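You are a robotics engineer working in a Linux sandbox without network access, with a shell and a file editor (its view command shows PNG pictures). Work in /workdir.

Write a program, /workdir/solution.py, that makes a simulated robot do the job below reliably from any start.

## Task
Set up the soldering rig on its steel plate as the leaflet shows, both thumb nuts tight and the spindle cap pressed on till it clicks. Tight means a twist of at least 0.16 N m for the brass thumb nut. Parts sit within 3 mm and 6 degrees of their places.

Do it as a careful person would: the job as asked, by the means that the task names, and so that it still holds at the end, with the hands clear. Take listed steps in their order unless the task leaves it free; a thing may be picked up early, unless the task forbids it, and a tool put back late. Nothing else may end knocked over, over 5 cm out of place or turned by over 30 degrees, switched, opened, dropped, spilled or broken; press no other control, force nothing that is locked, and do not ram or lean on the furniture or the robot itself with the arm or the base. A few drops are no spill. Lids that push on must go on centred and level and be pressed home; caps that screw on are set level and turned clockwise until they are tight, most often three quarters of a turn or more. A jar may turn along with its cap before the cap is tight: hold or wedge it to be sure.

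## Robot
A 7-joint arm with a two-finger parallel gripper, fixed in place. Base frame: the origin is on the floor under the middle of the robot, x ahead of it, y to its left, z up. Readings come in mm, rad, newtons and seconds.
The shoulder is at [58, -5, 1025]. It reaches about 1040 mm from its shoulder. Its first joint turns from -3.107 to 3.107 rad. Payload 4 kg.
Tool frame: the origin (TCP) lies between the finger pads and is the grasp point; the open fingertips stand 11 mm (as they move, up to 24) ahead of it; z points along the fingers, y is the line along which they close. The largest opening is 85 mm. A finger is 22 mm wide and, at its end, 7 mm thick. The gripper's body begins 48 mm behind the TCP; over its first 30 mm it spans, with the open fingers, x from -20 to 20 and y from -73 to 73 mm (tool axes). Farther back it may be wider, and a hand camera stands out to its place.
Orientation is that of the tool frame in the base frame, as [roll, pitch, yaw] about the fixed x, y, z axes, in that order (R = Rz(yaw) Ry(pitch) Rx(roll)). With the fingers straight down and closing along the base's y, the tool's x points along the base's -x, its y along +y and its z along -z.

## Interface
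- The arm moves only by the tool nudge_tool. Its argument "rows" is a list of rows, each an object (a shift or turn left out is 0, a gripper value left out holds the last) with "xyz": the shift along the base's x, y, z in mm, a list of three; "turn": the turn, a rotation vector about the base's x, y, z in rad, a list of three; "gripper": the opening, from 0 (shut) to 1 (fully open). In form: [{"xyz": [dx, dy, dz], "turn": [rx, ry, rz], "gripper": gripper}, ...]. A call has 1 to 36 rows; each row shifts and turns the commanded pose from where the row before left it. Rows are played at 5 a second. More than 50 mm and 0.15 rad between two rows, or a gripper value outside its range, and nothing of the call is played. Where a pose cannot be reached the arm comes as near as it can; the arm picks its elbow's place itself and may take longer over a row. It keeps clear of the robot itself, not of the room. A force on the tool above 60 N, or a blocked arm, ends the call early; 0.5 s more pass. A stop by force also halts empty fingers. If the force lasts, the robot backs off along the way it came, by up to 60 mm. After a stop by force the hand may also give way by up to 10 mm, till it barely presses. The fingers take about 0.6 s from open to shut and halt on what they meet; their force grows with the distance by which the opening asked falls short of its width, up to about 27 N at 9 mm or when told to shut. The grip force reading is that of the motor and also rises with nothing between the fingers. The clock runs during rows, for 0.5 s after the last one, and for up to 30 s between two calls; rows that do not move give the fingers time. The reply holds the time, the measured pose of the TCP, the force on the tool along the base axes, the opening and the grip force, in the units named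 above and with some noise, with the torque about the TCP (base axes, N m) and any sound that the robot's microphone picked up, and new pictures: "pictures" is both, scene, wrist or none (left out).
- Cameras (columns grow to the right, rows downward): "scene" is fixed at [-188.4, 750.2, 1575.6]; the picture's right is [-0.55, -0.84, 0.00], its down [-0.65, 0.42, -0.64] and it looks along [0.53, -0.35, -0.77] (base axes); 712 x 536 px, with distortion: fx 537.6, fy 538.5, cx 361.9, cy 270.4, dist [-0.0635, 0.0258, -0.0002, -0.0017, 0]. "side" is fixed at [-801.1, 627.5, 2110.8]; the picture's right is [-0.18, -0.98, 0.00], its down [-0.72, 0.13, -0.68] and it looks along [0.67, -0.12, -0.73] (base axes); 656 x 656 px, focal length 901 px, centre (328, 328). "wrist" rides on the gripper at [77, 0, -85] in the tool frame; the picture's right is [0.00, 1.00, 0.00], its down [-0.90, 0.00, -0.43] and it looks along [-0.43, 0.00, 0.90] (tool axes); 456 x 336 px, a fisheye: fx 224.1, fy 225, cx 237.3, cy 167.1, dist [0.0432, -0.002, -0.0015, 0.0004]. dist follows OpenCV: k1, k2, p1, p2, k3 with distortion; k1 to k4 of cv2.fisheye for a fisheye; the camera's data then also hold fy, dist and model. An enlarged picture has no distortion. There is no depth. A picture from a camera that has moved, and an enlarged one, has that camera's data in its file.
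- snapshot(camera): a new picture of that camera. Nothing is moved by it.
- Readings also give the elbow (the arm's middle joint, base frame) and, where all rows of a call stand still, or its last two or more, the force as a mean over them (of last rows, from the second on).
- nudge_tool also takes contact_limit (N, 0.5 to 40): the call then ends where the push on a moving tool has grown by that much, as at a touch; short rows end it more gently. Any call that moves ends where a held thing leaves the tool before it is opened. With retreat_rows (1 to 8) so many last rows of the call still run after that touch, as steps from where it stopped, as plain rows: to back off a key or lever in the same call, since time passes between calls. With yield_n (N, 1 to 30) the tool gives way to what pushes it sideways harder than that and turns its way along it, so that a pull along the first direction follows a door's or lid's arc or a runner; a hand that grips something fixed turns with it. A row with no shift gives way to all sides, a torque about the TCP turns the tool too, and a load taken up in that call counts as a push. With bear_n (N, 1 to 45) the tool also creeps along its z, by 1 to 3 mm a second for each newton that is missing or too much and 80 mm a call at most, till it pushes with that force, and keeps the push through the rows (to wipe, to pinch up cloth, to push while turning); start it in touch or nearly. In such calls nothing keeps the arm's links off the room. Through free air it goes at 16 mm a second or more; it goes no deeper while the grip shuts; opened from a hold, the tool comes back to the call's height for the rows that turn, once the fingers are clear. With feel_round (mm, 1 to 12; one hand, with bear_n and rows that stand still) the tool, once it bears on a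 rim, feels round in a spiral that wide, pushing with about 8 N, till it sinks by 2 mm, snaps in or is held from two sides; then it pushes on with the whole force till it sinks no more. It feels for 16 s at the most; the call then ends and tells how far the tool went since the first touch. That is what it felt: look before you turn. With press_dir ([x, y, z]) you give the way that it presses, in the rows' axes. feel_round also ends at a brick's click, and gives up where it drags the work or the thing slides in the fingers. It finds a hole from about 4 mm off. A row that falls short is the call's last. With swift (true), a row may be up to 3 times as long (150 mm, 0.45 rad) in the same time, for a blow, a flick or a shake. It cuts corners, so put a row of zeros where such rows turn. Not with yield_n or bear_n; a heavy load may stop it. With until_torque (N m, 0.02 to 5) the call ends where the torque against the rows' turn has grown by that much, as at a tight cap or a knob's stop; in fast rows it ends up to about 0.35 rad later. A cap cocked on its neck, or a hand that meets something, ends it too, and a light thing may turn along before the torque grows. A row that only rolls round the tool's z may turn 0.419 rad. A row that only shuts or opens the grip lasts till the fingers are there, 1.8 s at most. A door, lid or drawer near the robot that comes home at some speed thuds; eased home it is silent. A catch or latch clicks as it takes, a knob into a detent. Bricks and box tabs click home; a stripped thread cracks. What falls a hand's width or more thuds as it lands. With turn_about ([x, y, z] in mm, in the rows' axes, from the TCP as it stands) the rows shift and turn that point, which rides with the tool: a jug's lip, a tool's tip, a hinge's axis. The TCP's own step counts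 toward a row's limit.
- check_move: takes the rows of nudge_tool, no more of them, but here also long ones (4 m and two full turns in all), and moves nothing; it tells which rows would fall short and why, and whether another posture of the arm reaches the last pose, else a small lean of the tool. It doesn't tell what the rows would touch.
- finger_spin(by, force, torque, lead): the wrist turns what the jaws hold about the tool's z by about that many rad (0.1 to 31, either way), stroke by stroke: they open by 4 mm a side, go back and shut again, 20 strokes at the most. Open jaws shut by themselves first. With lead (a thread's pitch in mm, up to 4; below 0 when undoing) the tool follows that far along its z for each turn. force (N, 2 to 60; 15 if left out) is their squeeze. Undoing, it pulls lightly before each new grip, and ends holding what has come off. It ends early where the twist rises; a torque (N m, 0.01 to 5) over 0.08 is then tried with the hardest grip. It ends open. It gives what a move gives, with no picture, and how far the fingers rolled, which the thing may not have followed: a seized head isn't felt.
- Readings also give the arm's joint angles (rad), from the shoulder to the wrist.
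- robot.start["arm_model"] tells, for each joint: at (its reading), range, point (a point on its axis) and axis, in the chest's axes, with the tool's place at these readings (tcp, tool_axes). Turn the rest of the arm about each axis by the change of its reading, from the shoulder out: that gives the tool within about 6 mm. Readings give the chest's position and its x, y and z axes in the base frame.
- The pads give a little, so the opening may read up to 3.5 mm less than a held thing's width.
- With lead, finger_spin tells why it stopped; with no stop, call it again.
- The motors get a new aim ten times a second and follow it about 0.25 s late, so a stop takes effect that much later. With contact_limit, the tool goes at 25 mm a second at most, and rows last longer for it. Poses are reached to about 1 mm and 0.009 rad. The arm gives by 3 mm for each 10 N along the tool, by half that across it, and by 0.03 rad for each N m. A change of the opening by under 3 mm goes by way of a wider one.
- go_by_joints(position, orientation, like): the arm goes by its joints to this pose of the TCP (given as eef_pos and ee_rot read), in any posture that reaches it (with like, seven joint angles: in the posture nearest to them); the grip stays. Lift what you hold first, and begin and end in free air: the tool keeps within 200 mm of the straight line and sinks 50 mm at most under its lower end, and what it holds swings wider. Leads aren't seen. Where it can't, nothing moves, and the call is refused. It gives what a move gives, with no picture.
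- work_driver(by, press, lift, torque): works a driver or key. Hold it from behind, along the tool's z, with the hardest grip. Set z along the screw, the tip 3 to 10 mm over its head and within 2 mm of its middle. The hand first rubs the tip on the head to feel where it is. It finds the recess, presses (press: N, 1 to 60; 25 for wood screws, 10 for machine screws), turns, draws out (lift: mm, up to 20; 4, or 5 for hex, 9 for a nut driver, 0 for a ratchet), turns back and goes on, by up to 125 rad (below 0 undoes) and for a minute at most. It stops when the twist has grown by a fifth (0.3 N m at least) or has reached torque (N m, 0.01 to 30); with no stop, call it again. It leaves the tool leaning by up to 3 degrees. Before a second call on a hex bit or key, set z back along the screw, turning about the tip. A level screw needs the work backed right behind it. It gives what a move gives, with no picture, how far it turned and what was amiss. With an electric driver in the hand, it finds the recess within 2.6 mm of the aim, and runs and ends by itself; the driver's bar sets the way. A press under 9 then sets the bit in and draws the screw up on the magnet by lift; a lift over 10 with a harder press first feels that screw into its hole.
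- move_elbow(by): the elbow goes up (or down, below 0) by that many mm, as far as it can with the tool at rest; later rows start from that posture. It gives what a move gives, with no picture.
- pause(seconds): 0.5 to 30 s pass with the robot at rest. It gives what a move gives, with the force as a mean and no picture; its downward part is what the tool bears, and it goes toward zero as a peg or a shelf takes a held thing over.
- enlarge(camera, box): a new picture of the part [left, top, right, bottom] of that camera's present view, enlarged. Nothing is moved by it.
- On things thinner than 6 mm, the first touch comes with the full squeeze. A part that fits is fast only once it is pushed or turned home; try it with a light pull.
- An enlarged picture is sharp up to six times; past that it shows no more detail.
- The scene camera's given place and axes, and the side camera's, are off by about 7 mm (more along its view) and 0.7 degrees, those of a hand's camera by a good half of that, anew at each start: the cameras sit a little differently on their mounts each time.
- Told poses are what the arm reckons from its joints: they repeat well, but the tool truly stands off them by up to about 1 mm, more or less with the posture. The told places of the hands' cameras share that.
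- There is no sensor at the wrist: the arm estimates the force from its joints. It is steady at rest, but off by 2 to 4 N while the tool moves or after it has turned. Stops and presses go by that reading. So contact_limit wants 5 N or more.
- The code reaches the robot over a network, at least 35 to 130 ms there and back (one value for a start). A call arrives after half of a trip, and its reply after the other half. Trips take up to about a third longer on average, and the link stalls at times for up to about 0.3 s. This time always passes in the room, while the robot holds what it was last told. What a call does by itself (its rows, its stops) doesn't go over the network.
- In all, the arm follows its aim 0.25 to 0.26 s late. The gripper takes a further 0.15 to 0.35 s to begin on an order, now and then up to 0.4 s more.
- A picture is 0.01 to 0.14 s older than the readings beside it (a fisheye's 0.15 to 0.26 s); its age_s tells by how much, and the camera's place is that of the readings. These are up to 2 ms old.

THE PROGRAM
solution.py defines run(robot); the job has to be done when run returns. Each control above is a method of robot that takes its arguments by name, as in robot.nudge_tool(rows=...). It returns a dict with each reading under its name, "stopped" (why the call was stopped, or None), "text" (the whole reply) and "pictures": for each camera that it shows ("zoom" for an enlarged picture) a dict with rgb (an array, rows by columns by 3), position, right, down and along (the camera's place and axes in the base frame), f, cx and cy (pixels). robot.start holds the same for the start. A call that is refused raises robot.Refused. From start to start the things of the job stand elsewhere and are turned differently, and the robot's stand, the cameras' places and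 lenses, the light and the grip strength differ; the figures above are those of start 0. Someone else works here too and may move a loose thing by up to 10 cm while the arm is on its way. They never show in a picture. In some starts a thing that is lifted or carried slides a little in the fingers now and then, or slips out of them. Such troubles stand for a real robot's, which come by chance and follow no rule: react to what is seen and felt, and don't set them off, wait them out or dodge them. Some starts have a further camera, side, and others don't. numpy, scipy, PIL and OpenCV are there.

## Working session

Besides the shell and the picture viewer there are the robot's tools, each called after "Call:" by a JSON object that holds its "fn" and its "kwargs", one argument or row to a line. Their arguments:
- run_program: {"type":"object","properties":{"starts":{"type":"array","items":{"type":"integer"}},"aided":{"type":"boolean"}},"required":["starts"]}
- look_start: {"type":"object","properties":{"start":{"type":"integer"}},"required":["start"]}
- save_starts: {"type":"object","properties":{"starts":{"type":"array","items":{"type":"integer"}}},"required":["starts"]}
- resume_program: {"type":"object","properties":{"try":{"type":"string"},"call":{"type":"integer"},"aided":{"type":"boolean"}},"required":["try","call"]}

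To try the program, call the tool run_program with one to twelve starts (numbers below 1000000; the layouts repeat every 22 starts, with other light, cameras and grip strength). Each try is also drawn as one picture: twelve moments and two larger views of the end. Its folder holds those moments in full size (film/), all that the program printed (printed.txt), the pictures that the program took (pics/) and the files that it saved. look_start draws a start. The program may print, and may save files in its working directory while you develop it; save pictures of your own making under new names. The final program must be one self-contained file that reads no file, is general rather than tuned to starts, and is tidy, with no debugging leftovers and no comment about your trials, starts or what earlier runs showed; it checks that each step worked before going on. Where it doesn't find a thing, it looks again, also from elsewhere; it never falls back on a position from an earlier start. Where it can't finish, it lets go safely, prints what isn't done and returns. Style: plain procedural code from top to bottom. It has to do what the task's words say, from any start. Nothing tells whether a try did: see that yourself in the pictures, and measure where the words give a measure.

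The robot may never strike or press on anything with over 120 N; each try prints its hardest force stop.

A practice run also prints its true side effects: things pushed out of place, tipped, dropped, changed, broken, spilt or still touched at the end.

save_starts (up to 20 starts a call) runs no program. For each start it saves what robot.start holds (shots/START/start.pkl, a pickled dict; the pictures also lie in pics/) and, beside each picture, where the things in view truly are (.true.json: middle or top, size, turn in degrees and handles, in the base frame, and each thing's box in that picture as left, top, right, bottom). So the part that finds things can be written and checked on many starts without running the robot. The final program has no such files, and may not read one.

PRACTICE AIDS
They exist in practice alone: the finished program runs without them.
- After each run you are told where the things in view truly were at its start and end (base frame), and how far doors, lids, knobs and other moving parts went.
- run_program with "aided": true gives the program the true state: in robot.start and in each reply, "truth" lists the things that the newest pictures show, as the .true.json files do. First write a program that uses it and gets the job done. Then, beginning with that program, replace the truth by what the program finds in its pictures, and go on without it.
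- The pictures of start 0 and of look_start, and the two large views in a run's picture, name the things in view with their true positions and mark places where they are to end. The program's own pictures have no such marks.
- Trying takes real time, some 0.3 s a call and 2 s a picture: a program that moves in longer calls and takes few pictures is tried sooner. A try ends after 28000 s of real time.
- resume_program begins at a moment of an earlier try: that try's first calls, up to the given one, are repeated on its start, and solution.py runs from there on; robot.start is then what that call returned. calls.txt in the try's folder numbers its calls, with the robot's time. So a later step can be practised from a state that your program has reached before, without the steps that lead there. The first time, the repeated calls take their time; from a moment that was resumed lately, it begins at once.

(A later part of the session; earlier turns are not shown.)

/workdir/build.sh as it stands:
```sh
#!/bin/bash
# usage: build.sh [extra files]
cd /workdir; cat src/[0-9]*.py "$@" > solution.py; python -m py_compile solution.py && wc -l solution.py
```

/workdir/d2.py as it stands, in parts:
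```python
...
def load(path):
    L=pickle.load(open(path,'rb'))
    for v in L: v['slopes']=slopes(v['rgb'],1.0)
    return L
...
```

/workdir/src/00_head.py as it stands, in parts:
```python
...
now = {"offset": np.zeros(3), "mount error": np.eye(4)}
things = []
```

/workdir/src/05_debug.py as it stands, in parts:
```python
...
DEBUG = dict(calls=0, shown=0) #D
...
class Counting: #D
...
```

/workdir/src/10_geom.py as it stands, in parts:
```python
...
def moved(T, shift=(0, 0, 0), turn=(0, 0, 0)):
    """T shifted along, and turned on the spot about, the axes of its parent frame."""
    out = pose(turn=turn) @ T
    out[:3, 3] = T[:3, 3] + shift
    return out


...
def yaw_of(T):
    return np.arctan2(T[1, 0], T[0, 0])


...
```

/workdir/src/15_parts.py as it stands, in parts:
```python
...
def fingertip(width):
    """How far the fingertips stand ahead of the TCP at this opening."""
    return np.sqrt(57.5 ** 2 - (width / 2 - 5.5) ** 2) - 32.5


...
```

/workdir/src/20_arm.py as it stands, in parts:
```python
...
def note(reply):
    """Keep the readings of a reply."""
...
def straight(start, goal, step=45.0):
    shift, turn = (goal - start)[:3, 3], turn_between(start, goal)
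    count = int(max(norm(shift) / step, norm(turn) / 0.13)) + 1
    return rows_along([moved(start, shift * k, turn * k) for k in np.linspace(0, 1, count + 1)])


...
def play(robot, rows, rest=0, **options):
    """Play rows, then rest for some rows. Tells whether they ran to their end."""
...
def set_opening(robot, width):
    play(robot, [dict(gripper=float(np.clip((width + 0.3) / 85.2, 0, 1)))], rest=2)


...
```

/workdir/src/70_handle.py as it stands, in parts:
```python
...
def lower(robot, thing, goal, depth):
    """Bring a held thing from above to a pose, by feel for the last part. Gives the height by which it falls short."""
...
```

```bash
cd /workdir; cat src/70_handle.py src/80_job.py; ls runs runs/017_start0 | head -120; cat runs/017_start0/printed.txt | head -150
```

```text
# ---------------------------------------------------------------- picking up and putting down

def look_at(robot, thing, margin):
    corners = corners_of(thing)
    return look(robot, (corners + margin * ring(1, 1, 1, 0)[::4, None]).reshape(-1, 3))


def top_of(thing):
    return corners_of(thing)[:, 2].max()


def forget(thing):
    things[:] = [other for other in things if other is not thing]


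def beside(hover):
    """A pose above and beside this one, for a second view."""
    poses = np.array([moved(hover, 70 * way + [0, 0, 50]) for way in ring(1, 1, 1, 0)[::3]])
    sideways = np.abs((poses - hover)[:, :3, 3] @ hover[:3, 1]) / 70
    return poses[(trouble(poses, now["width"], 0, clearance_near(hover[:3, 3])) - sideways).argmin()]


def pick_up(robot, thing, plan):
    """Look closely at a thing, grip it and lift it. Tells whether it is in the hand."""
    name, before = thing["name"], thing["pose"]
    rise = (0, 0, top_of(thing) - lowest(plan["hand"], plan["width"]) + 20)
    set_opening(robot, plan["width"] + 2 * plan["gap"])
    views = []
    for goal in (beside(moved(plan["hand"], rise)), moved(plan["hand"], rise)):
        travel(robot, goal)
        views.append(look_at(robot, thing, 14))
    refine(views, [thing], play_of(thing, 3), (4, 3) + FINE)
    say("  two views", six(thing["pose"] @ inv(before))[3:], (thing["pose"] - before)[:3, 3], "z", thing["pose"][2, 3] - TABLE, agreement(views[:1], thing)) #D
    refine(views[1:], [thing], play_of(thing, 1) * np.array([1, 1, 0.1, 0.2, 0.2, 1]), FINE[2:])
    score = agreement(views[1:], thing)
    say("  near view", (thing["pose"] - before)[:3, 3], score, np.array(thing["why"])); show(views[1], [thing], "pick_" + name) #D
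    if score < PLAUSIBLE:
        forget(thing)
        return False
    hand = thing["pose"] @ inv(before) @ plan["hand"]
    play(robot, straight(now["hand"], moved(hand, np.subtract(rise, (0, 0, 15)))), rest=1)
    play(robot, straight(now["hand"], hand), contact_limit=8)
    say("  down", six(inv(hand) @ now["hand"]), now["force"]) #D
    if now["hand"][2, 3] < hand[2, 3] + 2.5:
        play(robot, [dict(gripper=0)], rest=2)
        say("  gripped", now["width"], plan["width"], six(inv(hand) @ now["hand"]), now["force"]) #D
        if -4.5 < now["width"] - plan["width"] < 2.5:
            shift = (inv(now["hand"]) @ thing["pose"] - inv(hand) @ thing["pose"])[:3, 3] * [1, 0, 1]
            thing["held"] = moved(plan["held"], shift)
            thing["width"] = now["width"]
        else:
            set_opening(robot, plan["width"] + 2 * plan["gap"])
    play(robot, straight(now["hand"], moved(now["hand"], rise), 12), rest=1)
    return "held" in thing and still_held(robot, thing)


def still_held(robot, thing):
    """Check that a thing is still in the hand, and find how it lies there."""
    if now["width"] < thing["width"] - 4:
        say("  LOST", now["width"]) #D
        forget(thing)
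        return False
    view = look_at(robot, thing, 6)
    trials = []
    for spread, blurs in (((0.7, 0.1, 0.25, 0.005, 0.03, 0.005), FINE[2:]), ((5, 0.1, 5, 0.005, 0.3, 0.005), (6, 4, 3) + FINE)):
        thing["pose"] = now["hand"] @ thing["held"]
        refine([view], [thing], spread, blurs, now["hand"])
        trials.append((agreement([view], thing), inv(now["hand"]) @ thing["pose"]))
        say("  in hand", (trials[-1][1] - thing["held"])[:3, 3], np.degrees(turn_between(thing["held"], trials[-1][1])), trials[-1][0], np.array(thing["why"])) #D
    thing["held"] = trials[int(trials[1][0] > 1.3 * trials[0][0] + 0.02)][1]
    hand_is_at(now["hand"])
    show(view, [thing], "hand_" + thing["name"]) #D
    return True


def rig():
    return things[:1] + [thing for thing in things if "seat" in thing]


def find_rig(robot, spot):
    """Find the plate and what stands on it anew, from where the hand is."""
    view = look(robot, spot + ring(85, 85, 85, 0))
    before = things[0]["pose"] #D
    refine([view], rig(), (2, 2, 0.5, 0.002, 0.002, 0.01), FINE)
    say("  rig", (things[0]["pose"] - before)[:3, 3], np.degrees(turn_between(before, things[0]["pose"])), agreement([view], things[0])) #D
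    return view


def let_go(robot, thing, rise):
    set_opening(robot, thing["width"] + 7)
    del thing["held"]
    play(robot, straight(now["hand"], moved(now["hand"], (0, 0, rise)), 12), rest=2)


def lower(robot, thing, goal, depth):
    """Bring a held thing from above to a pose, by feel for the last part. Gives the height by which it falls short."""
    hand = goal @ inv(thing["held"])
    for rise in (depth + 6, depth + 2.5):
        play(robot, straight(now["hand"], moved(hand, (0, 0, rise))), rest=1)
    say("  aim", six(inv(hand) @ now["hand"]), (now["hand"] - hand)[:3, 3], now["force"]) #D
    play(robot, straight(now["hand"], moved(hand, (0, 0, -1.5))), contact_limit=9)
    say("  lowered", (now["hand"] - hand)[:3, 3], now["force"]) #D
    for reach in (2, 2, 3.5):
        if now["hand"][2, 3] < hand[2, 3] + 1.5 or thing["name"] in ("nut", "cap"):
            break
        play(robot, [], rest=10, bear_n=10, feel_round=reach, press_dir=[0, 0, -1])
        say("  FELT", (now["hand"] - hand)[:3, 3], now["force"]) #D
    return now["hand"][2, 3] - hand[2, 3]


# ---------------------------------------------------------------- the job

# The leaflet's steps: the part, what it goes on, its seat there, and from how high above that it is guided.
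STEPS = [("spacer", "plate", flat(*STUDS[0], 10), 41), ("spacer", "plate", flat(*STUDS[1], 10), 41),
         ("carrier", "plate", flat(-38, -48, 28), 23),
         ("board", "carrier", flat(0, 0, 5.8), 4),
         ("clamp", "plate", flat(*STUDS[0], 33.8), 17), ("clamp", "plate", flat(*STUDS[1], 33.8, np.pi), 17),
         ("nut", "plate", flat(*STUDS[0], 41.6), 10), ("nut", "plate", flat(*STUDS[1], 41.6), 10),
         ("cradle", "plate", flat(38, 72, 10), 8), ("dish", "plate", flat(-84, 22, 10), 4),
         ("jar", "plate", flat(62, 22, 10), 7), ("tin", "plate", flat(-8, 22, 10), 7),
         ("sponge", "plate", flat(-84, 22, 11.9), 11),
         ("spindle", "plate", flat(86, -44, 14.1), 11),
         ("spool", "spindle", flat(0, 0, 13.4), 41),
         ("cap", "spindle", flat(0, 0, 43), 11),
         ("iron", "plate", flat(2.8, 72, 35.9, np.pi), 12)]


def do_step(robot, name, base_name, seat, depth):
    base = next(thing for thing in rig() if thing["name"] == base_name)
    if base_name == "carrier":
        base["pose"] = min(alike("carrier", base["pose"]), key=lambda T: norm(turn_between(T, things[0]["pose"])))
    for attempt in range(3):
        loose = [thing for thing in things if thing["name"] == name and "seat" not in thing]
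        if not loose:
            return False
        thing = max(loose, key=lambda thing: -lean_of(thing["pose"]))
        plan = plan_move(thing, base["pose"] @ seat)
        say(name, "cost", plan["cost"], plan["direct"], "gap", plan["gap"], "pick", np.degrees(stance_of(plan["hand"])[3:]), "place", np.degrees(stance_of(plan["goal"] @ inv(plan["held"]))[3:])) #D
        if not pick_up(robot, thing, plan):
            continue
        relative = inv(base["pose"]) @ plan["goal"]
        travel(robot, moved(plan["goal"], (0, 0, depth + 12)) @ inv(thing["held"]))
        if not still_held(robot, thing):
            continue
        view = find_rig(robot, plan["goal"][:3, 3])
        show(view, rig() + [thing], "rig_" + name) #D
        goal = base["pose"] @ relative
        save_state(f"hover{DEBUG['calls']}") if name in ("nut", "cap") else None #D
        short = lower(robot, thing, goal, depth)
        if name == "nut":
            for k in range(4):
                r = note(robot.finger_spin(by=20, lead=1, torque=0.22, force=15))
                say(r["text"], (now["hand"] - goal @ inv(thing["held"]))[:3, 3])
                if r["stopped"]:
                    break
        if name == "cap":
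            play(robot, straight(now["hand"], moved(now["hand"], (0, 0, -15)), 2), contact_limit=25)
            say(now["text"], (now["hand"] - goal @ inv(thing["held"]))[:3, 3])
        let_go(robot, thing, top_of(thing) - lowest(now["hand"], now["width"]) + 25)
        thing.update(pose=base["pose"] @ seat if not SYMMETRY[name] else moved(goal, (0, 0, -DROPS.get(name, 0))), seat=seat)
        view = find_rig(robot, goal[:3, 3])
        before = thing["pose"]
        view = look_at(robot, thing, 10)
        refine([view], [thing], (1, 1, 0.2, 0.01, 0.01, 0.03 * (SYMMETRY[name] > 0)), FINE)
        say("  placed", (thing["pose"] - before)[:3, 3], np.degrees(turn_between(before, thing["pose"])), agreement([view], thing)); show(view, [thing], "placed_" + name) #D
        return True
    return False


def run(robot):
    robot = Counting(robot) #D
    first = 0 #D
    try: #D
        if "RESUME" in globals(): #D
            DEBUG["calls"], n_, t_ = pickle.load(open("/workdir/runs/%s/state_%s.pkl" % RESUME, "rb")); now.update(n_); things[:] = t_ #D
            now["room"] = now["room"].astype(float); first = RESUME[1] + 1 if RESUME[1] != "survey" else 0; note(robot.start) #D
        else: #D
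            now["lens"] = robot.start["pictures"]["wrist"]
            note(robot.start)
            get_bearings(robot)
            save_state("survey") #D
        for k, step in enumerate(STEPS):
            if k < first: continue #D
            if not do_step(robot, *step):
                break
            save_state(k) #D
    except Exception: #D
        import traceback; print(traceback.format_exc()) #D
    print(" " * 2500) #D
runs:
002_start0
003_start0
004_start8
005_start8
006_start8
007_start8
008_start0
008_start16
008_start19
008_start2
009_start1
009_start10
009_start11
009_start12
009_start13
009_start3
009_start4
009_start5
009_start6
009_start7
009_start8
009_start9
010_start14
010_start15
010_start17
010_start18
011_start0
011_start1
011_start8
012_start0
013_start0
014_start0
015_start0
016_start0
017_start0

runs/017_start0:
calls.txt
d0080_pick_carrier.jpg
d0085_hand_carrier.jpg
d0089_hand_carrier.jpg
d0090_rig_carrier.jpg
d0097_placed_carrier.jpg
d0104_pick_board.jpg
d0109_hand_board.jpg
d0113_hand_board.jpg
d0114_rig_board.jpg
d0121_placed_board.jpg
d0128_pick_clamp.jpg
d0133_hand_clamp.jpg
d0137_hand_clamp.jpg
d0138_rig_clamp.jpg
d0146_placed_clamp.jpg
d0153_pick_clamp.jpg
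d0158_hand_clamp.jpg
d0162_hand_clamp.jpg
d0163_rig_clamp.jpg
d0171_placed_clamp.jpg
d0178_pick_nut.jpg
d0183_hand_nut.jpg
d0188_hand_nut.jpg
d0189_rig_nut.jpg
d0199_placed_nut.jpg
d0206_pick_nut.jpg
d0211_hand_nut.jpg
d0215_hand_nut.jpg
d0216_rig_nut.jpg
d0226_placed_nut.jpg
d0233_pick_cradle.jpg
d0238_hand_cradle.jpg
d0241_hand_cradle.jpg
d0242_rig_cradle.jpg
d0249_placed_cradle.jpg
d0256_pick_dish.jpg
d0261_hand_dish.jpg
d0265_hand_dish.jpg
d0266_rig_dish.jpg
d0273_placed_dish.jpg
d0280_pick_jar.jpg
d0285_hand_jar.jpg
d0289_hand_jar.jpg
d0290_rig_jar.jpg
d0297_placed_jar.jpg
d0304_pick_tin.jpg
d0309_hand_tin.jpg
d0314_hand_tin.jpg
d0315_rig_tin.jpg
d0322_placed_tin.jpg
d0329_pick_sponge.jpg
d0334_hand_sponge.jpg
d0338_hand_sponge.jpg
d0339_rig_sponge.jpg
d0346_placed_sponge.jpg
d0354_pick_spindle.jpg
d0359_hand_spindle.jpg
d0363_hand_spindle.jpg
d0364_rig_spindle.jpg
d0371_placed_spindle.jpg
d0378_pick_spool.jpg
d0383_hand_spool.jpg
d0388_hand_spool.jpg
d0389_rig_spool.jpg
d0396_placed_spool.jpg
d0404_pick_cap.jpg
d0409_hand_cap.jpg
d0414_hand_cap.jpg
d0415_rig_cap.jpg
d0423_placed_cap.jpg
d0431_pick_iron.jpg
d0436_hand_iron.jpg
d0440_hand_iron.jpg
d0441_rig_iron.jpg
d0448_placed_iron.jpg
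film
film.png
pics
printed.txt
solution.py
state_10.pkl
[73] carrier cost 0.0 True gap 6 pick [-281.27    0.     -0.  ] place [-101.85   -0.01   -0.01]
[80]   two views [-0.   -0.    0.17] [ 0.24 -1.11 -0.36] z 14.01 0.25
[80]   near view [ 0.33 -1.1  -0.37] 0.33 [0.65 0.6 ]
[82]   down [ 0.68 -0.49 -0.5   0.02  0.11  0.28] [ 0.3 -0.6 -1.1]
[83]   gripped 56.0 56 [ 0.6  -0.7  -0.8   0.09  0.11  0.28] [ 0.3 -0.6 -1.4]
[85]   in hand [-0.17 -0.04 -0.01] [ 0.14  0.1  -0.14] 0.27 [0.62 0.5 ]
[85]   in hand [-0.18 -0.04 -0.01] [ 0.14  0.1  -0.14] 0.27 [0.62 0.5 ]
[89]   in hand [ 0.19 -0.05 -0.03] [ 0.08 -0.04 -0.04] 0.23 [0.59 0.42]
[89]   in hand [ 0.2  -0.05 -0.07] [ 0.08 -0.02 -0.04] 0.23 [0.59 0.42]
[90]   rig [0.09 0.21 0.28] [ 0.    0.   -0.18] 0.24
[92]   aim [  0.35  -0.24 -25.13   0.12  -0.15  -0.05] [-0.5   0.04 25.13] [ 3.5 -1.7 -0.3]
[93]   lowered [-0.5   0.64  1.03] [-1.2 -0.2  5.1]
[96]   rig [-0.06  0.09  0.25] [-0.01  0.02  0.06] 0.29
[97]   placed [-0.46  0.52  0.12] [-0.22 -0.29  0.09] 0.19
[97] STATE 2
[97] board cost 0.35 True gap 6 pick [-297.75   -5.     -0.  ] place [-281.87   -4.64   -0.02]
[104]   two views [-0.   -0.    0.24] [ 1.   -0.82  0.48] z 16.73 0.47
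[104]   near view [ 0.94 -0.82  0.47] 0.47 [0.83 0.48]
[106]   down [-0.15 -0.14  0.3  -0.2   0.19  0.1 ] [ 0.2 -0.1  1. ]
[107]   gripped 48.8 49 [0.06 0.22 0.28 0.1  0.07 0.05] [ 0.6 -0.5 -1. ]
[109]   in hand [-0.11  0.07 -0.22] [-0.47 -0.14 -0.16] 0.34 [0.76 0.34]
[109]   in hand [-0.04  0.07 -0.35] [-0.48 -0.07 -0.17] 0.33 [0.76 0.34]
[113]   in hand [-0.1  -0.02 -0.17] [-0.13 -0.54 -0.05] 0.34 [0.74 0.41]
[113]   in hand [-0.04 -0.01 -0.29] [-0.13 -0.48 -0.05] 0.35 [0.74 0.41]
[114]   rig [ 0.58 -0.55  0.04] [0.   0.   0.06] 0.17
[116]   aim [ 0.65  0.45 -5.28 -0.24 -0.05 -0.15] [ 0.36 -1.08  5.22] [ 1.3 -0.4  1.1]
[117]   lowered [-0.04  0.52  1.22] [-0.1 -0.4  4.1]
[120]   rig [-0.   -0.32  0.62] [-0.01  0.07 -0.12] 0.15
[121]   placed [-0.05 -0.02  0.22] [0.23 0.12 0.03] 0.47
[121] STATE 3
[121] clamp cost 0.48 True gap 6 pick [-302.55  -10.     -0.  ] place [-109.07   -9.96   -0.09]
[128]   two views [ 0.   -0.    0.24] [ 0.46 -0.34  0.5 ] z 12.77 0.42
[128]   near view [ 0.43 -0.31  0.5 ] 0.59 [0.89 0.54]
[130]   down [ 0.27  0.12  0.2  -0.05 -0.2  -0.07] [ 0.3 -0.3  0.2]
[131]   gripped 14.0 13.9 [ 0.27  0.12  0.2  -0.05 -0.2  -0.07] [0.2 0.  0. ]
[133]   in hand [-0.41  0.05  0.41] [-0.04 -0.05 -0.12] 0.34 [0.83 0.24]
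[133]   in hand [-1.87  0.08  2.34] [ 0.   -0.98 -0.12] 0.35 [0.83 0.25]
[137]   in hand [-0.04 -0.02  0.22] [-0.06 -0.54  0.06] 0.45 [0.84 0.41]
[137]   in hand [-0.7  -0.02  1.09] [-0.07 -0.95  0.06] 0.45 [0.84 0.42]
[138]   rig [-0.45  0.71 -0.12] [-0.06  0.01  0.01] 0.15
[140]   aim [ -3.8   -0.7  -19.66   0.02  -0.11   0.27] [-0.06 -0.82 20.02] [1.4 0.6 0.9]
[141]    > nudge_tool stopped in row 1: the force on the tool changed by as much as was asked; the commanded pose now lies on the row's line, as far along as the tool got []
[141]   lowered [0.44 0.18 4.42] [ 0.1  0.3 -0.4]
[142]    > nudge_tool stopped in row 10: it sank and bears again, or is held from two sides; the commanded pose is now the measured one []
[142]   FELT [ 0.14 -1.52 -0.78] [0.  0.6 0.2]
[145]   rig [-0.48  0.23  0.06] [ 0.04 -0.    0.47] 0.11
[146]   placed [ 0.28 -0.24  0.02] [-0.05  0.02 -0.56] 0.42
[146] STATE 4
[146] clamp cost 0.46 True gap 6 pick [-296.56   -5.     -0.  ] place [-274.21   -5.04    0.11]
[153]   two views [ 0.   -0.    0.21] [ 0.96 -0.67  0.84] z 13.69 0.31
[153]   near view [ 0.8  -0.5   0.82] 0.48 [0.87 0.41]
[155]   down [ 0.6   0.6   0.19 -0.08  0.3   0.08] [ 0.3  0.  -0.5]
[156]   gripped 14.0 13.9 [ 0.44  0.6  -0.1  -0.08  0.3   0.08] [ 0.3  0.  -0.1]
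[158]   in hand [-1.04  0.1   0.49] [ 0.03 -0.44 -0.45] 0.39 [0.81 0.35]
[158]   in hand [-2.79  0.1   2.74] [ 0.05 -1.82 -0.47] 0.41 [0.83 0.35]
[162]   in hand [-0.39  0.    0.49] [-0.   -0.11 -0.14] 0.33 [0.83 0.23]
[162]   in hand [-1.98  0.01  2.52] [ 0.01 -1.34 -0.13] 0.35 [0.85 0.24]
[163]   rig [ 0.67 -0.92 -0.4 ] [ 0.02 -0.04 -0.29] 0.21
[165]   aim [ -1.54  -0.05 -20.09   0.24   0.01   0.09] [ 0.1   0.05 20.15] [-1.2  0.2  0.1]
[166]    > nudge_tool stopped in row 1: the force on the tool changed by as much as was asked; the commanded pose now lies on the row's line, as far along as the tool got []
[166]   lowered [-0.    0.15  5.15] [-0.4  0.1  0.8]
[167]    > nudge_tool stopped in row 10: it sank and bears again, or is held from two sides; the commanded pose is now the measured one []
[167]   FELT [-0.9   1.45  0.15] [ 1.  -1.7  2.4]
[170]   rig [-0.56  0.85 -0.16] [-0.14 -0.03 -0.08] 0.12
[171]   placed [-0.18  0.29 -0.05] [0.24 0.32 0.22] 0.29
[171] STATE 5
[171] nut cost 0.0 True gap 6 pick [-302.26    0.      0.  ] place [-108.28   -0.09   -0.14]
[178]   two views [ 0. -0.  0.] [ 0.74 -1.18  0.93] z 0.66 0.3
[178]   near view [ 0.75 -1.14  0.93] 0.39 [0.75 0.47]
[180]   down [-0.01  0.23  0.69  0.03  0.4   0.01] [-0.2  2.1 -0.4]
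[181]   gripped 24.0 24 [-0.11  0.13  0.39  0.03  0.4   0.01] [-0.4  2.2 -0.3]
[183]   in hand [-0.39  0.01  0.4 ] [ 0.02 -0.42  0.01] 0.27 [0.73 0.26]
[183]   in hand [-1.14  0.    1.27] [ 0.01 -1.22  0.01] 0.27 [0.74 0.25]
[188]   in hand [-0.15 -0.01  0.15] [ 0.01 -0.44  0.01] 0.41 [0.72 0.63]
[188]   in hand [-0.46 -0.01  0.5 ] [ 0.   -0.77  0.01] 0.41 [0.72 0.63]
[189]   rig [0.38 0.   0.95] [-0.02 -0.03  0.43] 0.17
[189] STATE hover189
[191]   aim [ -0.01  -0.15 -12.11   0.22  -0.11  -0.18] [ 0.03 -0.21 12.11] [-2.8  0.7  3.1]
[192]    > nudge_tool stopped in row 1: the force on the tool changed by as much as was asked; the commanded pose now lies on the row's line, as far along as the tool got []
[192]   lowered [0.63 0.29 6.11] [-0.3  0.9  0.7]
[193] clock: 398.8
eef_pos: [305.8, 489.7, 815.2]
ee_rot: [-3.141, -0.004, -2.349]
ft_force: [1.2, 1.2, -1.6]
mean force: [1.26, 1.26, -1.61]
ft_torque: [-0.09, 0.15, -0.02]
width: 36.0
gripper_force: 0.0
joint angles: [1.457, 0.867, 0.649, 1.456, -0.574, 1.018, -3.023]
elbow: [102.9, 321.1, 1294.0]
chest position: [-0.1, -0.1, 1024.8]
chest axes: [[1.0, 0.0, 0.0], [0.0, 1.0, 0.0], [0.0, 0.0, 1.0]]
fingers rolled: 17.279
strokes: 6 [0.73 0.79 4.31]
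[194] clock: 469.8
eef_pos: [306.0, 489.4, 814.3]
ee_rot: [3.14, -0.004, -2.361]
ft_force: [0.9, 1.1, -1.0]
mean force: [0.88, 1.11, -1.16]
ft_torque: [0.05, 0.12, 0.08]
width: 35.2
gripper_force: 0.1
joint angles: [1.457, 0.869, 0.651, 1.456, -0.579, 1.018, -3.03]
elbow: [103.0, 321.0, 1292.9]
chest position: [-0.1, -0.1, 1024.8]
chest axes: [[1.0, 0.0, 0.0], [0.0, 1.0, 0.0], [0.0, 0.0, 1.0]]
fingers rolled: 15.708
strokes: 6 [0.93 0.49 3.41]
[195]    > finger_spin the twist at the wrist rose to the torque asked for []
[195] clock: 507.2
eef_pos: [305.3, 488.9, 813.8]
ee_rot: [3.142, 0.004, 0.079]
ft_force: [0.9, -0.4, -4.0]
mean force: [0.61, -0.51, -3.83]
ft_torque: [-0.29, -0.09, 0.08]
width: 34.8
gripper_force: 0.0
joint angles: [1.117, 0.798, 0.028, 1.443, -0.03, 0.902, -1.002]
elbow: [196.9, 268.1, 1318.8]
chest position: [-0.1, -0.1, 1024.8]
chest axes: [[1.0, 0.0, 0.0], [0.0, 1.0, 0.0], [0.0, 0.0, 1.0]]
fingers rolled: 4.712
strokes: 4
stopped: the twist at the wrist rose to the torque asked for [ 0.23 -0.01  2.91]
[198]   rig [ 0.74 -0.58  0.19] [-0.   -0.04 -0.25] 0.17
[199]   placed [-0.41  0.07  0.08] [-0.1   0.27  0.  ] 0.4
[199] STATE 6
[199] nut cost 0.91 True gap 6 pick [-48.72  -0.    -0.  ] place [-95.05  -0.15  -0.11]
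[206]   two views [-0. -0.  0.] [0.67 0.09 0.39] z 0.02 0.44
[206]   near view [0.66 0.09 0.39] 0.38 [0.75 0.47]
[208]   down [ 0.02  0.04  0.28  0.32 -0.23  0.21] [0.4 1.  2.2]
[209]   gripped 22.8 24 [-0.08  0.04  0.08  0.32 -0.23  0.21] [0.6 1.6 2.5]
[211]   in hand [-0.54  0.01  0.05] [-0.02 -0.43 -0.  ] 0.34 [0.73 0.4 ]
[211]   in hand [-0.8   0.01  0.33] [-0.02 -0.77 -0.  ] 0.34 [0.74 0.4 ]
[215]   in hand [-0.05  0.01 -0.01] [-0.01 -0.28 -0.  ] 0.42 [0.72 0.64]
[215]   in hand [-0.06  0.01  0.  ] [-0.01 -0.32 -0.  ] 0.42 [0.72 0.64]
[216]   rig [-1.    0.17 -0.39] [0.01 0.07 0.06] 0.15
[216] STATE hover216
[218]   aim [ -0.34  -0.6  -11.89   0.14  -0.05  -0.04] [-0.06 -0.73 11.89] [ 0.6  1.3 -1.4]
[219]    > nudge_tool stopped in row 1: the force on the tool changed by as much as was asked; the commanded pose now lies on the row's line, as far along as the tool got []
[219]   lowered [ 0.04 -0.83  5.59] [1.7 0.8 0.9]
[220] clock: 611.2
eef_pos: [393.0, 401.2, 814.1]
ee_rot: [-3.142, 0.002, -2.705]
ft_force: [0.1, 1.8, 0.8]
mean force: [0.05, 1.82, 0.64]
ft_torque: [-0.33, -0.02, -0.12]
width: 35.2
gripper_force: 0.0
joint angles: [1.304, 0.846, 0.744, 1.571, -0.653, 0.984, -3.063]
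```

View /workdir/start0/pics/000_scene.png

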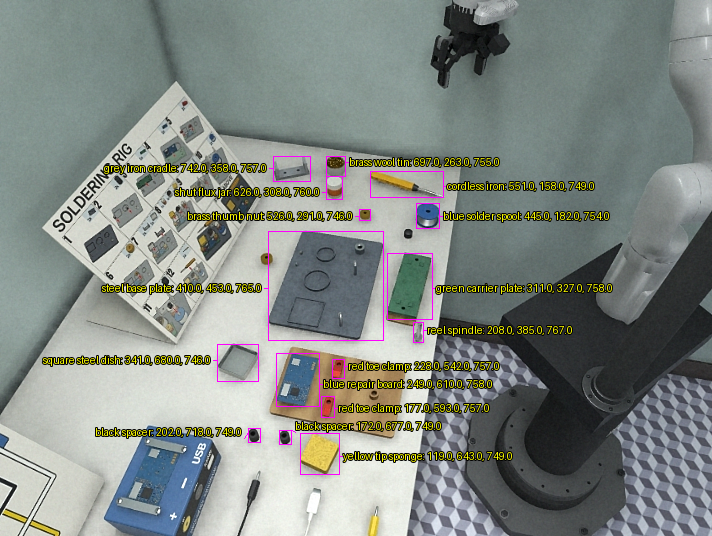

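```bash
cd /workdir; sed -n '/STATE 7/,$p' runs/017_start0/printed.txt | grep -v '^\(eef\|ee_rot\|ft_\|mean\|width\|grip\|joint\|elbow\|chest\)' | cut -c1-200; cat start0/pics/000_scene.true.json 2>/dev/null | head -c 3000; ls start0/pics shots/0 shots/0/pics
```

```text
[226] STATE 7
[226] cradle cost 1.4 True gap 6 pick [-134.22   20.      0.  ] place [-92.64  19.83  -0.09]
[233]   two views [0.   0.   0.23] [ 0.79 -0.49 -0.21] z -0.42 0.31
[233]   near view [ 0.8  -0.38 -0.21] 0.33 [0.71 0.42]
[235]   down [-0.38 -0.24  1.28 -0.35 -0.    0.08] [-0.4  0.5  0.4]
[236]   gripped 28.1 28 [-0.18 -0.06 -0.03  0.02  0.23  0.19] [-1.6  0.8  1.7]
[238]   in hand [-0.02  0.01 -0.14] [ 0.   -0.2  -0.08] 0.27 [0.72 0.28]
[238]   in hand [ 0.08  0.01 -0.26] [ 0.01 -0.12 -0.08] 0.27 [0.72 0.28]
[241]   in hand [ 0.1  -0.01 -0.12] [-0.    0.05 -0.03] 0.21 [0.62 0.31]
[241]   in hand [ 0.19 -0.01 -0.24] [-0.    0.13 -0.03] 0.21 [0.62 0.31]
[242]   rig [-0.69  0.22 -0.19] [0.01 0.02 0.06] 0.25
[244]   aim [ 4.64  0.14 -9.31  0.29  0.12  0.2 ] [-0.72  0.95 10.33] [0.5 0.7 2.1]
[245]   lowered [0.58 0.05 0.13] [-0.8  0.3  0.8]
[248]   rig [ 0.12 -0.01 -0.04] [ 0.04  0.04 -0.19] 0.25
[249]   placed [0.01 0.16 0.03] [0.3  0.13 0.08] 0.48
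[249] STATE 8
[249] dish cost 0.68 True gap 6 pick [-212.32   10.     -0.  ] place [-194.86    9.91    0.1 ]
[256]   two views [ 0.   -0.   -0.67] [1.14 0.31 0.55] z 0.35 0.22
[256]   near view [1.18 0.18 0.54] 0.29 [0.66 0.45]
[258]   down [-0.51 -0.9  -0.52 -0.28  0.08 -0.24] [-0.9 -0.2 -1. ]
[259]   gripped 54.0 54.2 [ 0.09 -0.69 -1.23 -0.28  0.08 -0.24] [-0.9  0.1 -1.3]
[261]   in hand [-0.24 -0.02 -0.03] [ 0.05 -0.17  0.03] 0.29 [0.68 0.4 ]
[261]   in hand [-0.24 -0.02 -0.03] [ 0.05 -0.18  0.03] 0.29 [0.68 0.4 ]
[265]   in hand [-0.01  0.02 -0.18] [ 0.06 -0.35  0.01] 0.26 [0.71 0.28]
[265]   in hand [ 0.08  0.02 -0.3 ] [ 0.06 -0.25  0.02] 0.26 [0.71 0.28]
[266]   rig [0.91 0.18 1.01] [0.04 0.08 0.2 ] 0.17
[268]   aim [ 0.96  0.05 -6.02 -0.29  0.2  -0.42] [-0.07 -0.13  6.09] [ 1.4 -1.8  0.3]
[269]   lowered [ 0.23  0.17 -0.01] [-0.9 -0.5  1.9]
[272]   rig [0.05 0.28 0.03] [-0.01  0.03 -0.1 ] 0.22
[273]   placed [ 0.1  -0.06 -0.16] [-0.01 -0.02 -0.21] 0.26
[273] STATE 9
[273] jar cost 0.0 True gap 6 pick [-303.84    0.     -0.  ] place [-70.96   0.06  -0.14]
[280]   two views [-0. -0. -0.] [ 0.43 -0.35  0.32] z 0.14 0.29
[280]   near view [ 0.38 -0.22  0.31] 0.27 [0.67 0.37]
[282]   down [ 0.04 -1.02 -0.66 -0.09 -0.    0.11] [-1.1  2.6  0.3]
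[283]   gripped 33.2 34.6 [-0.04 -0.81 -0.66 -0.21  0.11  0.11] [-1.   2.4  0.4]
[285]   in hand [-0.5  -0.11  0.11] [ 0.11 -0.15 -0.01] 0.21 [0.71 0.18]
[285]   in hand [-1.07 -0.09 -3.49] [  0.08 -10.4   -0.  ] 0.1 [0.51 0.15]
[289]   in hand [ 0.04 -0.05  0.06] [ 0.1   0.07 -0.01] 0.28 [0.71 0.32]
[289]   in hand [ 0.94 -0.04 -3.6 ] [ 0.06 -7.49 -0.02] 0.16 [0.54 0.31]
[290]   rig [-0.91 -0.51 -0.74] [ 0.    0.12 -0.09] 0.2
[292]   aim [ 0.26  0.18 -9.15  0.12  0.04 -0.29] [-0.13  0.26  9.15] [-1.6  2.9  0.8]
[293]   lowered [0.67 0.16 0.25] [-0.6 -1.3  4.6]
[296]   rig [-0.07 -0.15 -0.13] [-0.02  0.06  0.18] 0.26
[297]   placed [0.19 0.17 0.05] [ 0.17 -0.03 -0.  ] 0.42
[297] STATE 10
[297] tin cost 0.2 True gap 6 pick [-312.77   -0.      0.  ] place [-57.59   0.28  -0.14]
[304]   two views [-0.  0.  0.] [ 0.22 -0.8   0.71] z 0.72 0.35
[304]   near view [ 0.26 -0.67  0.71] 0.35 [0.76 0.36]
[306]   down [ 0.72 -0.2   1.09  0.21 -0.12 -0.11] [-0.5 -0.2  1.2]
[307]   gripped 46.0 46.2 [ 0.19  0.09  0.49  0.09 -0.11 -0.11] [ 0.5 -0.4  0.5]
[309]   in hand [ 0.08 -0.01 -0.3 ] [-0.01  0.34  0.02] 0.29 [0.72 0.31]
[309]   in hand [ 0.2  -0.01 -0.48] [-0.    0.39  0.01] 0.29 [0.72 0.32]
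[314]   in hand [ 0.11  0.01 -0.15] [0.03 0.02 0.02] 0.25 [0.72 0.23]
[314]   in hand [ 2.29 -0.02  0.18] [-0.04 11.7   0.  ] 0.1 [0.46 0.22]
[315]   rig [ 0.09 -0.08  0.24] [-0.04  0.08 -0.07] 0.11
[317]   aim [ 0.33 -0.21 -9.32 -0.08  0.   -0.18] [-0.34 -0.15  9.32] [-1.8  0.3  4. ]
[318]   lowered [0.26 0.65 0.92] [ 0.3 -1.3  6.1]
[321]   rig [0.01 0.12 0.01] [ 0.02  0.09 -0.01] 0.11
[322]   placed [0.83 0.39 0.45] [-0.03 -0.67  0.  ] 0.29
[322] STATE 11
[322] sponge cost 0.0 True gap 6 pick [-231.99    0.      0.  ] place [-104.7     0.23   -0.42]
[329]   two views [-0.   -0.   -0.13] [0.75 0.05 0.55] z 0.22 0.51
[329]   near view [ 0.66 -0.05  0.55] 0.58 [0.89 0.53]
[331]   down [ 0.19 -0.02  0.12  0.09 -0.29 -0.14] [ 1.7 -0.5  2.3]
[332]   gripped 46.8 47 [ 0.05  0.01 -0.18  0.09 -0.17 -0.14] [ 2.  -0.5  2.1]
[334]   in hand [-0.76  0.06  0.03] [ 0.04  0.11 -0.12] 0.25 [0.78 0.18]
[334]   in hand [-0.79  0.06  0.06] [ 0.04  0.06 -0.12] 0.25 [0.78 0.18]
[338]   in hand [ 0.04 -0.01 -0.04] [-0.04 -0.33 -0.07] 0.49 [0.76 0.75]
[338]   in hand [ 0.06 -0.01 -0.07] [-0.04 -0.31 -0.07] 0.49 [0.76 0.75]
[339]   rig [-0.4   0.04  0.48] [ 0.02 -0.03 -0.46] 0.09
[341]   aim [  0.16  -0.   -13.35   0.33   0.18  -0.09] [ 0.02  0.1  13.35] [0.4 0.  2.5]
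[342]   lowered [ 0.42  0.2  -1.05] [-0.2  1.3  1.3]
[345]   rig [ 0.13 -0.11  0.26] [ 0.03  0.   -0.06] 0.08
[346]   placed [0.03 0.25 0.16] [-0.3  -0.64 -0.36] 0.59
[346] STATE 12
[346] spindle cost 0.0 True gap 6 pick [-68.88  -0.    -0.  ] place [-89.05   0.24  -0.36]
[354]   two views [ 0.  0. -0.] [ 0.6  -0.1  -1.19] z -0.88 0.56
[354]   near view [ 0.56 -0.01 -1.18] 0.25 [0.56 0.63]
[356]   down [ 0.3   0.27  0.02 -0.03 -0.12  0.09] [0.2 1.4 1.1]
[357]   gripped 8.0 8 [ 0.4   0.17  0.02 -0.03 -0.12  0.09] [0.4 1.3 0.8]
[359]   in hand [-0.14 -0.02  0.12] [0.08 0.84 0.  ] 0.1 [0.51 0.16]
[359]   in hand [-6.95  0.05 11.15] [ 0.13  7.22 -0.01] 0.17 [0.68 0.13]
[363]   in hand [0.36 0.01 0.12] [-0.03  0.7   0.  ] 0.21 [0.71 0.16]
[363]   in hand [-0.14  0.02  1.29] [-0.02  1.69  0.  ] 0.22 [0.74 0.16]
[364]   rig [ 0.09  0.6  -0.51] [ 0.15 -0.02  0.65] 0.19
[366]   aim [ -1.9    0.32 -13.99   0.1    0.07   0.31] [ 0.28  0.23 14.11] [ 1.6 -0.4  0. ]
[367]   lowered [-0.62 -0.37 -1.19] [-0.5 -0.6  1.6]
[370]   rig [-0.22 -0.08 -0.18] [ 0.07 -0.02  0.06] 0.23
[371]   placed [ 0.11  1.9  -0.02] [-0.3  -0.07 -0.  ] 0.02
[371] STATE 13
[371] spool cost 0.0 True gap 6 pick [-305.73   -0.     -0.  ] place [-88.48   0.12  -0.34]
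[378]   two views [ 0.  0. -0.] [ 0.27 -0.65  0.32] z 0.02 0.37
[378]   near view [ 0.26 -0.57  0.32] 0.46 [0.81 0.5 ]
[380]   down [-0.67 -0.3   0.38 -0.09 -0.17 -0.13] [-2.9 -1.3  1.1]
[381]   gripped 48.4 50 [-0.57 -0.32 -0.02 -0.02  0.23  0.32] [-2.5 -0.6 -0.8]
[383]   in hand [-0.55  0.01 -0.04] [ 0.03 -0.4  -0.  ] 0.27 [0.77 0.2 ]
[383]   in hand [-0.57  0.01 -0.02] [ 0.03 -0.43  0.  ] 0.27 [0.78 0.2 ]
[388]   in hand [0.06 0.01 0.08] [ 0.    0.03 -0.  ] 0.26 [0.73 0.23]
[388]   in hand [0.03 0.01 0.12] [ 0.    0.01 -0.01] 0.26 [0.73 0.24]
[389]   rig [0.06 0.19 0.17] [ 0.08 -0.04 -0.06] 0.21
[391]   aim [  0.7    0.16 -43.99  -0.12   0.11   0.06] [ 0.01  0.44 43.99] [-3.2  0.  -1.6]
[392]   lowered [ 0.61 -0.06 -1.11] [ 0.7 -1.1  0.9]
[395]   rig [-0.16  0.29 -0.25] [ 0.07 -0.01  0.02] 0.21
[396]   placed [ 0.16  0.5  -0.15] [-0.22 -0.51 -0.  ] 0.28
[396] STATE 14
[396] cap cost 0.0 True gap 6 pick [-303.89    0.     -0.  ] place [-88.55   0.19  -0.19]
[404]   two views [ 0.  0. -0.] [ 0.48 -1.1   1.38] z 0.83 0.54
[404]   near view [ 0.5  -0.93  1.36] 0.55 [0.85 0.59]
[406]   down [-0.09  0.65 -0.06 -0.32  0.11 -0.1 ] [ 1.1 -1.3  1.9]
[407]   gripped 17.6 18 [-0.19  0.55 -0.16 -0.32  0.11 -0.1 ] [ 0.6 -1.2  1.5]
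[409]   in hand [-0.48  0.1   0.6 ] [ 0.29 -0.05  0.05] 0.33 [0.81 0.25]
[409]   in hand [-1.65  0.07  2.47] [0.21 1.04 0.03] 0.32 [0.82 0.24]
[414]   in hand [-0.23  0.01  0.27] [ 0.1  -0.17 -0.06] 0.43 [0.82 0.42]
[414]   in hand [-0.56  0.    0.73] [ 0.1  -0.2  -0.05] 0.44 [0.83 0.42]
[415]   rig [ 0.18 -0.3   0.31] [ 0.01 -0.03 -0.02] 0.21
[415] STATE hover415
[417]   aim [  0.64  -0.32 -13.43  -0.05  -0.28   0.17] [-0.65  0.12 13.43] [-0.6  0.2  4.2]
[418]   lowered [ 0.55 -0.28 -1.97] [-0.2 -0.2  0.6]
[419] clock: 1153.1
[422]   rig [-0.4   0.23  0.04] [ 0.01 -0.    0.03] 0.22
[423]   placed [-0.66  2.61 -0.3 ] [-0.75 -0.48  0.  ] 0.23
[423] STATE 15
[423] iron cost 0.0 True gap 6 pick [-169.47   -0.     -0.  ] place [-273.67   -0.44   -0.01]
[431]   two views [ 0.   -0.    1.84] [ 2.78 -3.01  0.1 ] z 0.02 0.42
[431]   near view [ 2.65 -2.92  0.09] 0.38 [0.74 0.49]
[433]   down [-0.77  0.24  0.48  0.49 -0.11  0.1 ] [ 1.5 -0.6  0.9]
[434]   gripped 18.8 19 [-0.7  -0.07  0.48  0.02  0.11  0.04] [1.6 0.2 0.6]
[436]   in hand [-0.15  0.02  0.27] [ 0.03 -0.48 -0.09] 0.28 [0.67 0.37]
[436]   in hand [-0.45  0.03  0.91] [ 0.05 -0.95 -0.1 ] 0.29 [0.69 0.37]
[440]   in hand [ 0.19  0.01 -0.  ] [ 0.02  0.15 -0.06] 0.23 [0.68 0.26]
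[440]   in hand [ 0.22  0.01 -0.03] [ 0.02  0.21 -0.06] 0.23 [0.68 0.26]
[441]   rig [-0.02 -0.64  0.32] [-0.05 -0.03 -0.14] 0.06
[443]   aim [ -0.46  -0.31 -15.11  -0.04  -0.46  -0.11] [-0.09  0.54 15.11] [1.  0.6 0.7]
[444]   lowered [-0.19  0.14 -0.69] [-0.4  1.1  3.6]
[447]   rig [ 0.17 -0.07 -0.19] [-0.1  -0.02 -0.11] 0.09
[448]   placed [ 0.01 -0.34 -0.09] [-0.23 -0.1   0.25] 0.31
[448] STATE 16
                                                                                                                                                                                                        
shots/0:
pics
start.pkl

shots/0/pics:
000_scene.json
000_scene.png
000_scene.true.json
000_side.json
000_side.png
000_side.true.json
000_wrist.json
000_wrist.png
000_wrist.true.json

start0/pics:
000_scene.json
000_scene.png
000_side.json
000_side.png
000_wrist.json
000_wrist.png
```

```bash
cd /workdir; cat > x_exp.py <<'EOF'


def run(robot):
    robot = Counting(robot)
    DEBUG["calls"], n_, t_ = pickle.load(open("/workdir/runs/017_start0/state_7.pkl", "rb")); now.update(n_); things[:] = t_
    now["room"] = now["room"].astype(float); note(robot.start)
    nut = [t for t in things if t["name"] == "nut"][-1]
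    print([ (t["name"], t["pose"][:3,3]) for t in things if t["name"] == "nut"], now["hand"][:3, 3])
    nut = min([t for t in things if t["name"] == "nut"], key=lambda t: norm((t["pose"] - now["hand"])[:2, 3]))
    hand = now["hand"].copy(); hand[:3, 3] = nut["pose"][:3, 3] + [0, 0, 1 + 3 + fingertip(24)]
    play(robot, straight(now["hand"], hand, 10), rest=2)
    def twist(tag, step, count):
        out = []
        for k in range(count):
            r = note(robot.nudge_tool(rows=[dict(turn=[0, 0, step])] + [dict(xyz=[0, 0, 0])] * 3))
            out.append((round(float(np.degrees(yaw_of(now["hand"]))), 1), float(now["torque"][2])))
            if "sound" in r["text"].lower() or "crack" in r["text"]: print(r["text"])
        print(tag, out)
    twist("free cw", -0.03, 4); twist("free ccw", 0.03, 4)
    play(robot, [dict(gripper=0)], rest=3)
    print(now["text"])
    twist("undo", 0.03, 14)
    twist("do", -0.03, 50)
    print(now["text"])
    set_opening(robot, 35)
    play(robot, straight(now["hand"], moved(now["hand"], (0, 0, 50)), 10), rest=2)
EOF
./build.sh x_exp.py
```

```text
1364 solution.py
```

Call:
{"fn": "resume_program", "kwargs": {
  "try": "017_start0",
  "call": 226,
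  "aided": true
}}

```text
start 0: the program ran to its end; ended at 840 s after 76 calls; force stops 0; side effects: none; picture: runs/018_start0/film.png
truly, at the start (base frame, mm): steel base plate middle [410.0, 453.0, 765.0], turned -45.0 degrees; green carrier plate middle [311.0, 327.0, 758.0], turned -48.0 degrees; blue repair board middle [249.0, 610.0, 758.0], turned -45.0 degrees; black spacer middle [202.0, 718.0, 749.0], turned 55.0 degrees; red toe clamp middle [177.0, 593.0, 757.0], turned -45.0 degrees; black spacer middle [172.0, 677.0, 749.0], turned 147.0 degrees; red toe clamp middle [228.0, 542.0, 757.0], turned -45.0 degrees; reel spindle middle [208.0, 385.0, 767.0], turned 151.0 degrees; blue solder spool middle [445.0, 182.0, 754.0], turned 123.0 degrees; square steel dish middle [341.0, 680.0, 746.0], turned 35.0 degrees; yellow tip sponge middle [119.0, 643.0, 749.0], turned -147.0 degrees; brass wool tin middle [697.0, 263.0, 755.0], turned 23.0 degrees; shut flux jar middle [626.0, 308.0, 760.0], turned 31.0 degrees; grey iron cradle middle [742.0, 358.0, 757.0], turned -106.0 degrees; cordless iron middle [551.0, 158.0, 749.0], turned 32.0 degrees; brass thumb nut middle [526.0, 291.0, 746.0], turned 174.0 degrees
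truly, at the end (base frame, mm): steel base plate middle [410.0, 453.0, 765.0], turned -45.0 degrees; green carrier plate middle [349.0, 446.0, 773.0], turned 135.0 degrees; blue repair board middle [349.0, 446.0, 777.0], turned -45.0 degrees; black spacer middle [306.0, 489.0, 760.0], turned 111.0 degrees; red toe clamp middle [310.0, 484.0, 779.0], turned 135.0 degrees; black spacer middle [393.0, 402.0, 760.0], turned 102.0 degrees; red toe clamp middle [388.0, 407.0, 779.0], turned -45.0 degrees; reel spindle middle [208.0, 385.0, 767.0], turned 151.0 degrees; blue solder spool middle [445.0, 182.0, 754.0], turned 123.0 degrees; square steel dish middle [341.0, 680.0, 746.0], turned 35.0 degrees; yellow tip sponge middle [119.0, 643.0, 749.0], turned -147.0 degrees; brass wool tin middle [697.0, 263.0, 755.0], turned 23.0 degrees; shut flux jar middle [626.0, 308.0, 760.0], turned 31.0 degrees; grey iron cradle middle [742.0, 358.0, 757.0], turned -106.0 degrees; cordless iron middle [551.0, 158.0, 749.0], turned 32.0 degrees; brass thumb nut middle [305.0, 489.0, 789.0], turned 18.0 degrees
[('nut', array([305.82, 488.36, 782.28])), ('nut', array([393.75, 401.02, 782.77]))] [393.47 400.61 846.7 ]
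free cw [(-35.0, 0.16), (-36.7, 0.22), (-38.5, 0.15), (-40.0, 0.2)]
free ccw [(-38.7, 0.27), (-36.8, 0.35), (-35.1, 0.3), (-33.3, 0.3)]
clock: 742.2
eef_pos: [393.7, 401.0, 811.8]
ee_rot: [-3.135, -0.005, -0.581]
ft_force: [1.4, 0.7, -0.8]
mean force: [1.89, 1.52, -1.84]
ft_torque: [-0.66, 0.1, 0.2]
width: 22.8
gripper_force: 27.0
joint angles: [0.998, 0.752, 0.201, 1.564, -0.178, 0.836, -1.312]
elbow: [220.8, 239.1, 1331.1]
joints allow a turn about the tool's z of: [2.443, -5.236]
chest position: [-0.1, -0.1, 1024.8]
chest axes: [[1.0, 0.0, 0.0], [0.0, 1.0, 0.0], [0.0, 0.0, 1.0]]
undo [(-32.0, 0.02), (-30.2, -0.07), (-28.4, 0.0), (-26.6, 0.04), (-24.8, 0.06), (-23.1, -0.03), (-21.5, 0.0), (-19.6, 0.13), (-18.0, 0.02), (-16.4, 0.07), (-14.4, 0.0), (-12.9, -0.03), (-10.9, 0.09), (-9.5, 0.23)]
do [(-10.7, 0.23), (-12.6, 0.28), (-14.1, 0.35), (-16.0, 0.36), (-17.7, 0.24), (-19.4, 0.21), (-21.0, 0.3), (-22.8, 0.26), (-24.5, 0.28), (-26.1, 0.37), (-27.8, 0.31), (-29.5, 0.31), (-31.3, 0.14), (-33.0, 0.13), (-34.6, 0.23), (-36.5, 0.29), (-38.0, 0.33), (-39.9, 0.25), (-41.5, 0.27), (-43.2, 0.19), (-45.2, 0.22), (-46.4, 0.38), (-48.6, 0.29), (-50.2, 0.31), (-52.1, 0.17), (-53.6, 0.23), (-55.6, 0.15), (-57.0, 0.17), (-59.0, 0.04), (-60.5, 0.07), (-62.2, 0.08), (-64.3, 0.02), (-65.9, 0.14), (-67.5, 0.15), (-69.4, 0.07), (-70.8, 0.1), (-72.6, 0.18), (-74.3, 0.17), (-75.9, 0.11), (-77.7, 0.39), (-79.4, 0.12), (-81.0, 0.27), (-82.7, 0.01), (-84.4, 0.26), (-86.1, 0.32), (-88.1, 0.11), (-89.9, 0.26), (-91.5, 0.29), (-93.2, 0.2), (-95.0, 0.12)]
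clock: 835.2
eef_pos: [393.2, 401.7, 811.7]
ee_rot: [-3.138, -0.004, -1.658]
ft_force: [1.2, 2.2, -0.9]
mean force: [0.63, 1.86, -0.81]
ft_torque: [-0.4, 0.09, 0.12]
width: 24.0
gripper_force: 27.7
joint angles: [1.168, 0.791, 0.487, 1.56, -0.431, 0.901, -2.189]
elbow: [184.0, 275.0, 1318.2]
joints allow a turn about the tool's z of: [1.222, -6.283]
chest position: [-0.1, -0.1, 1024.8]
chest axes: [[1.0, 0.0, 0.0], [0.0, 1.0, 0.0], [0.0, 0.0, 1.0]]
```

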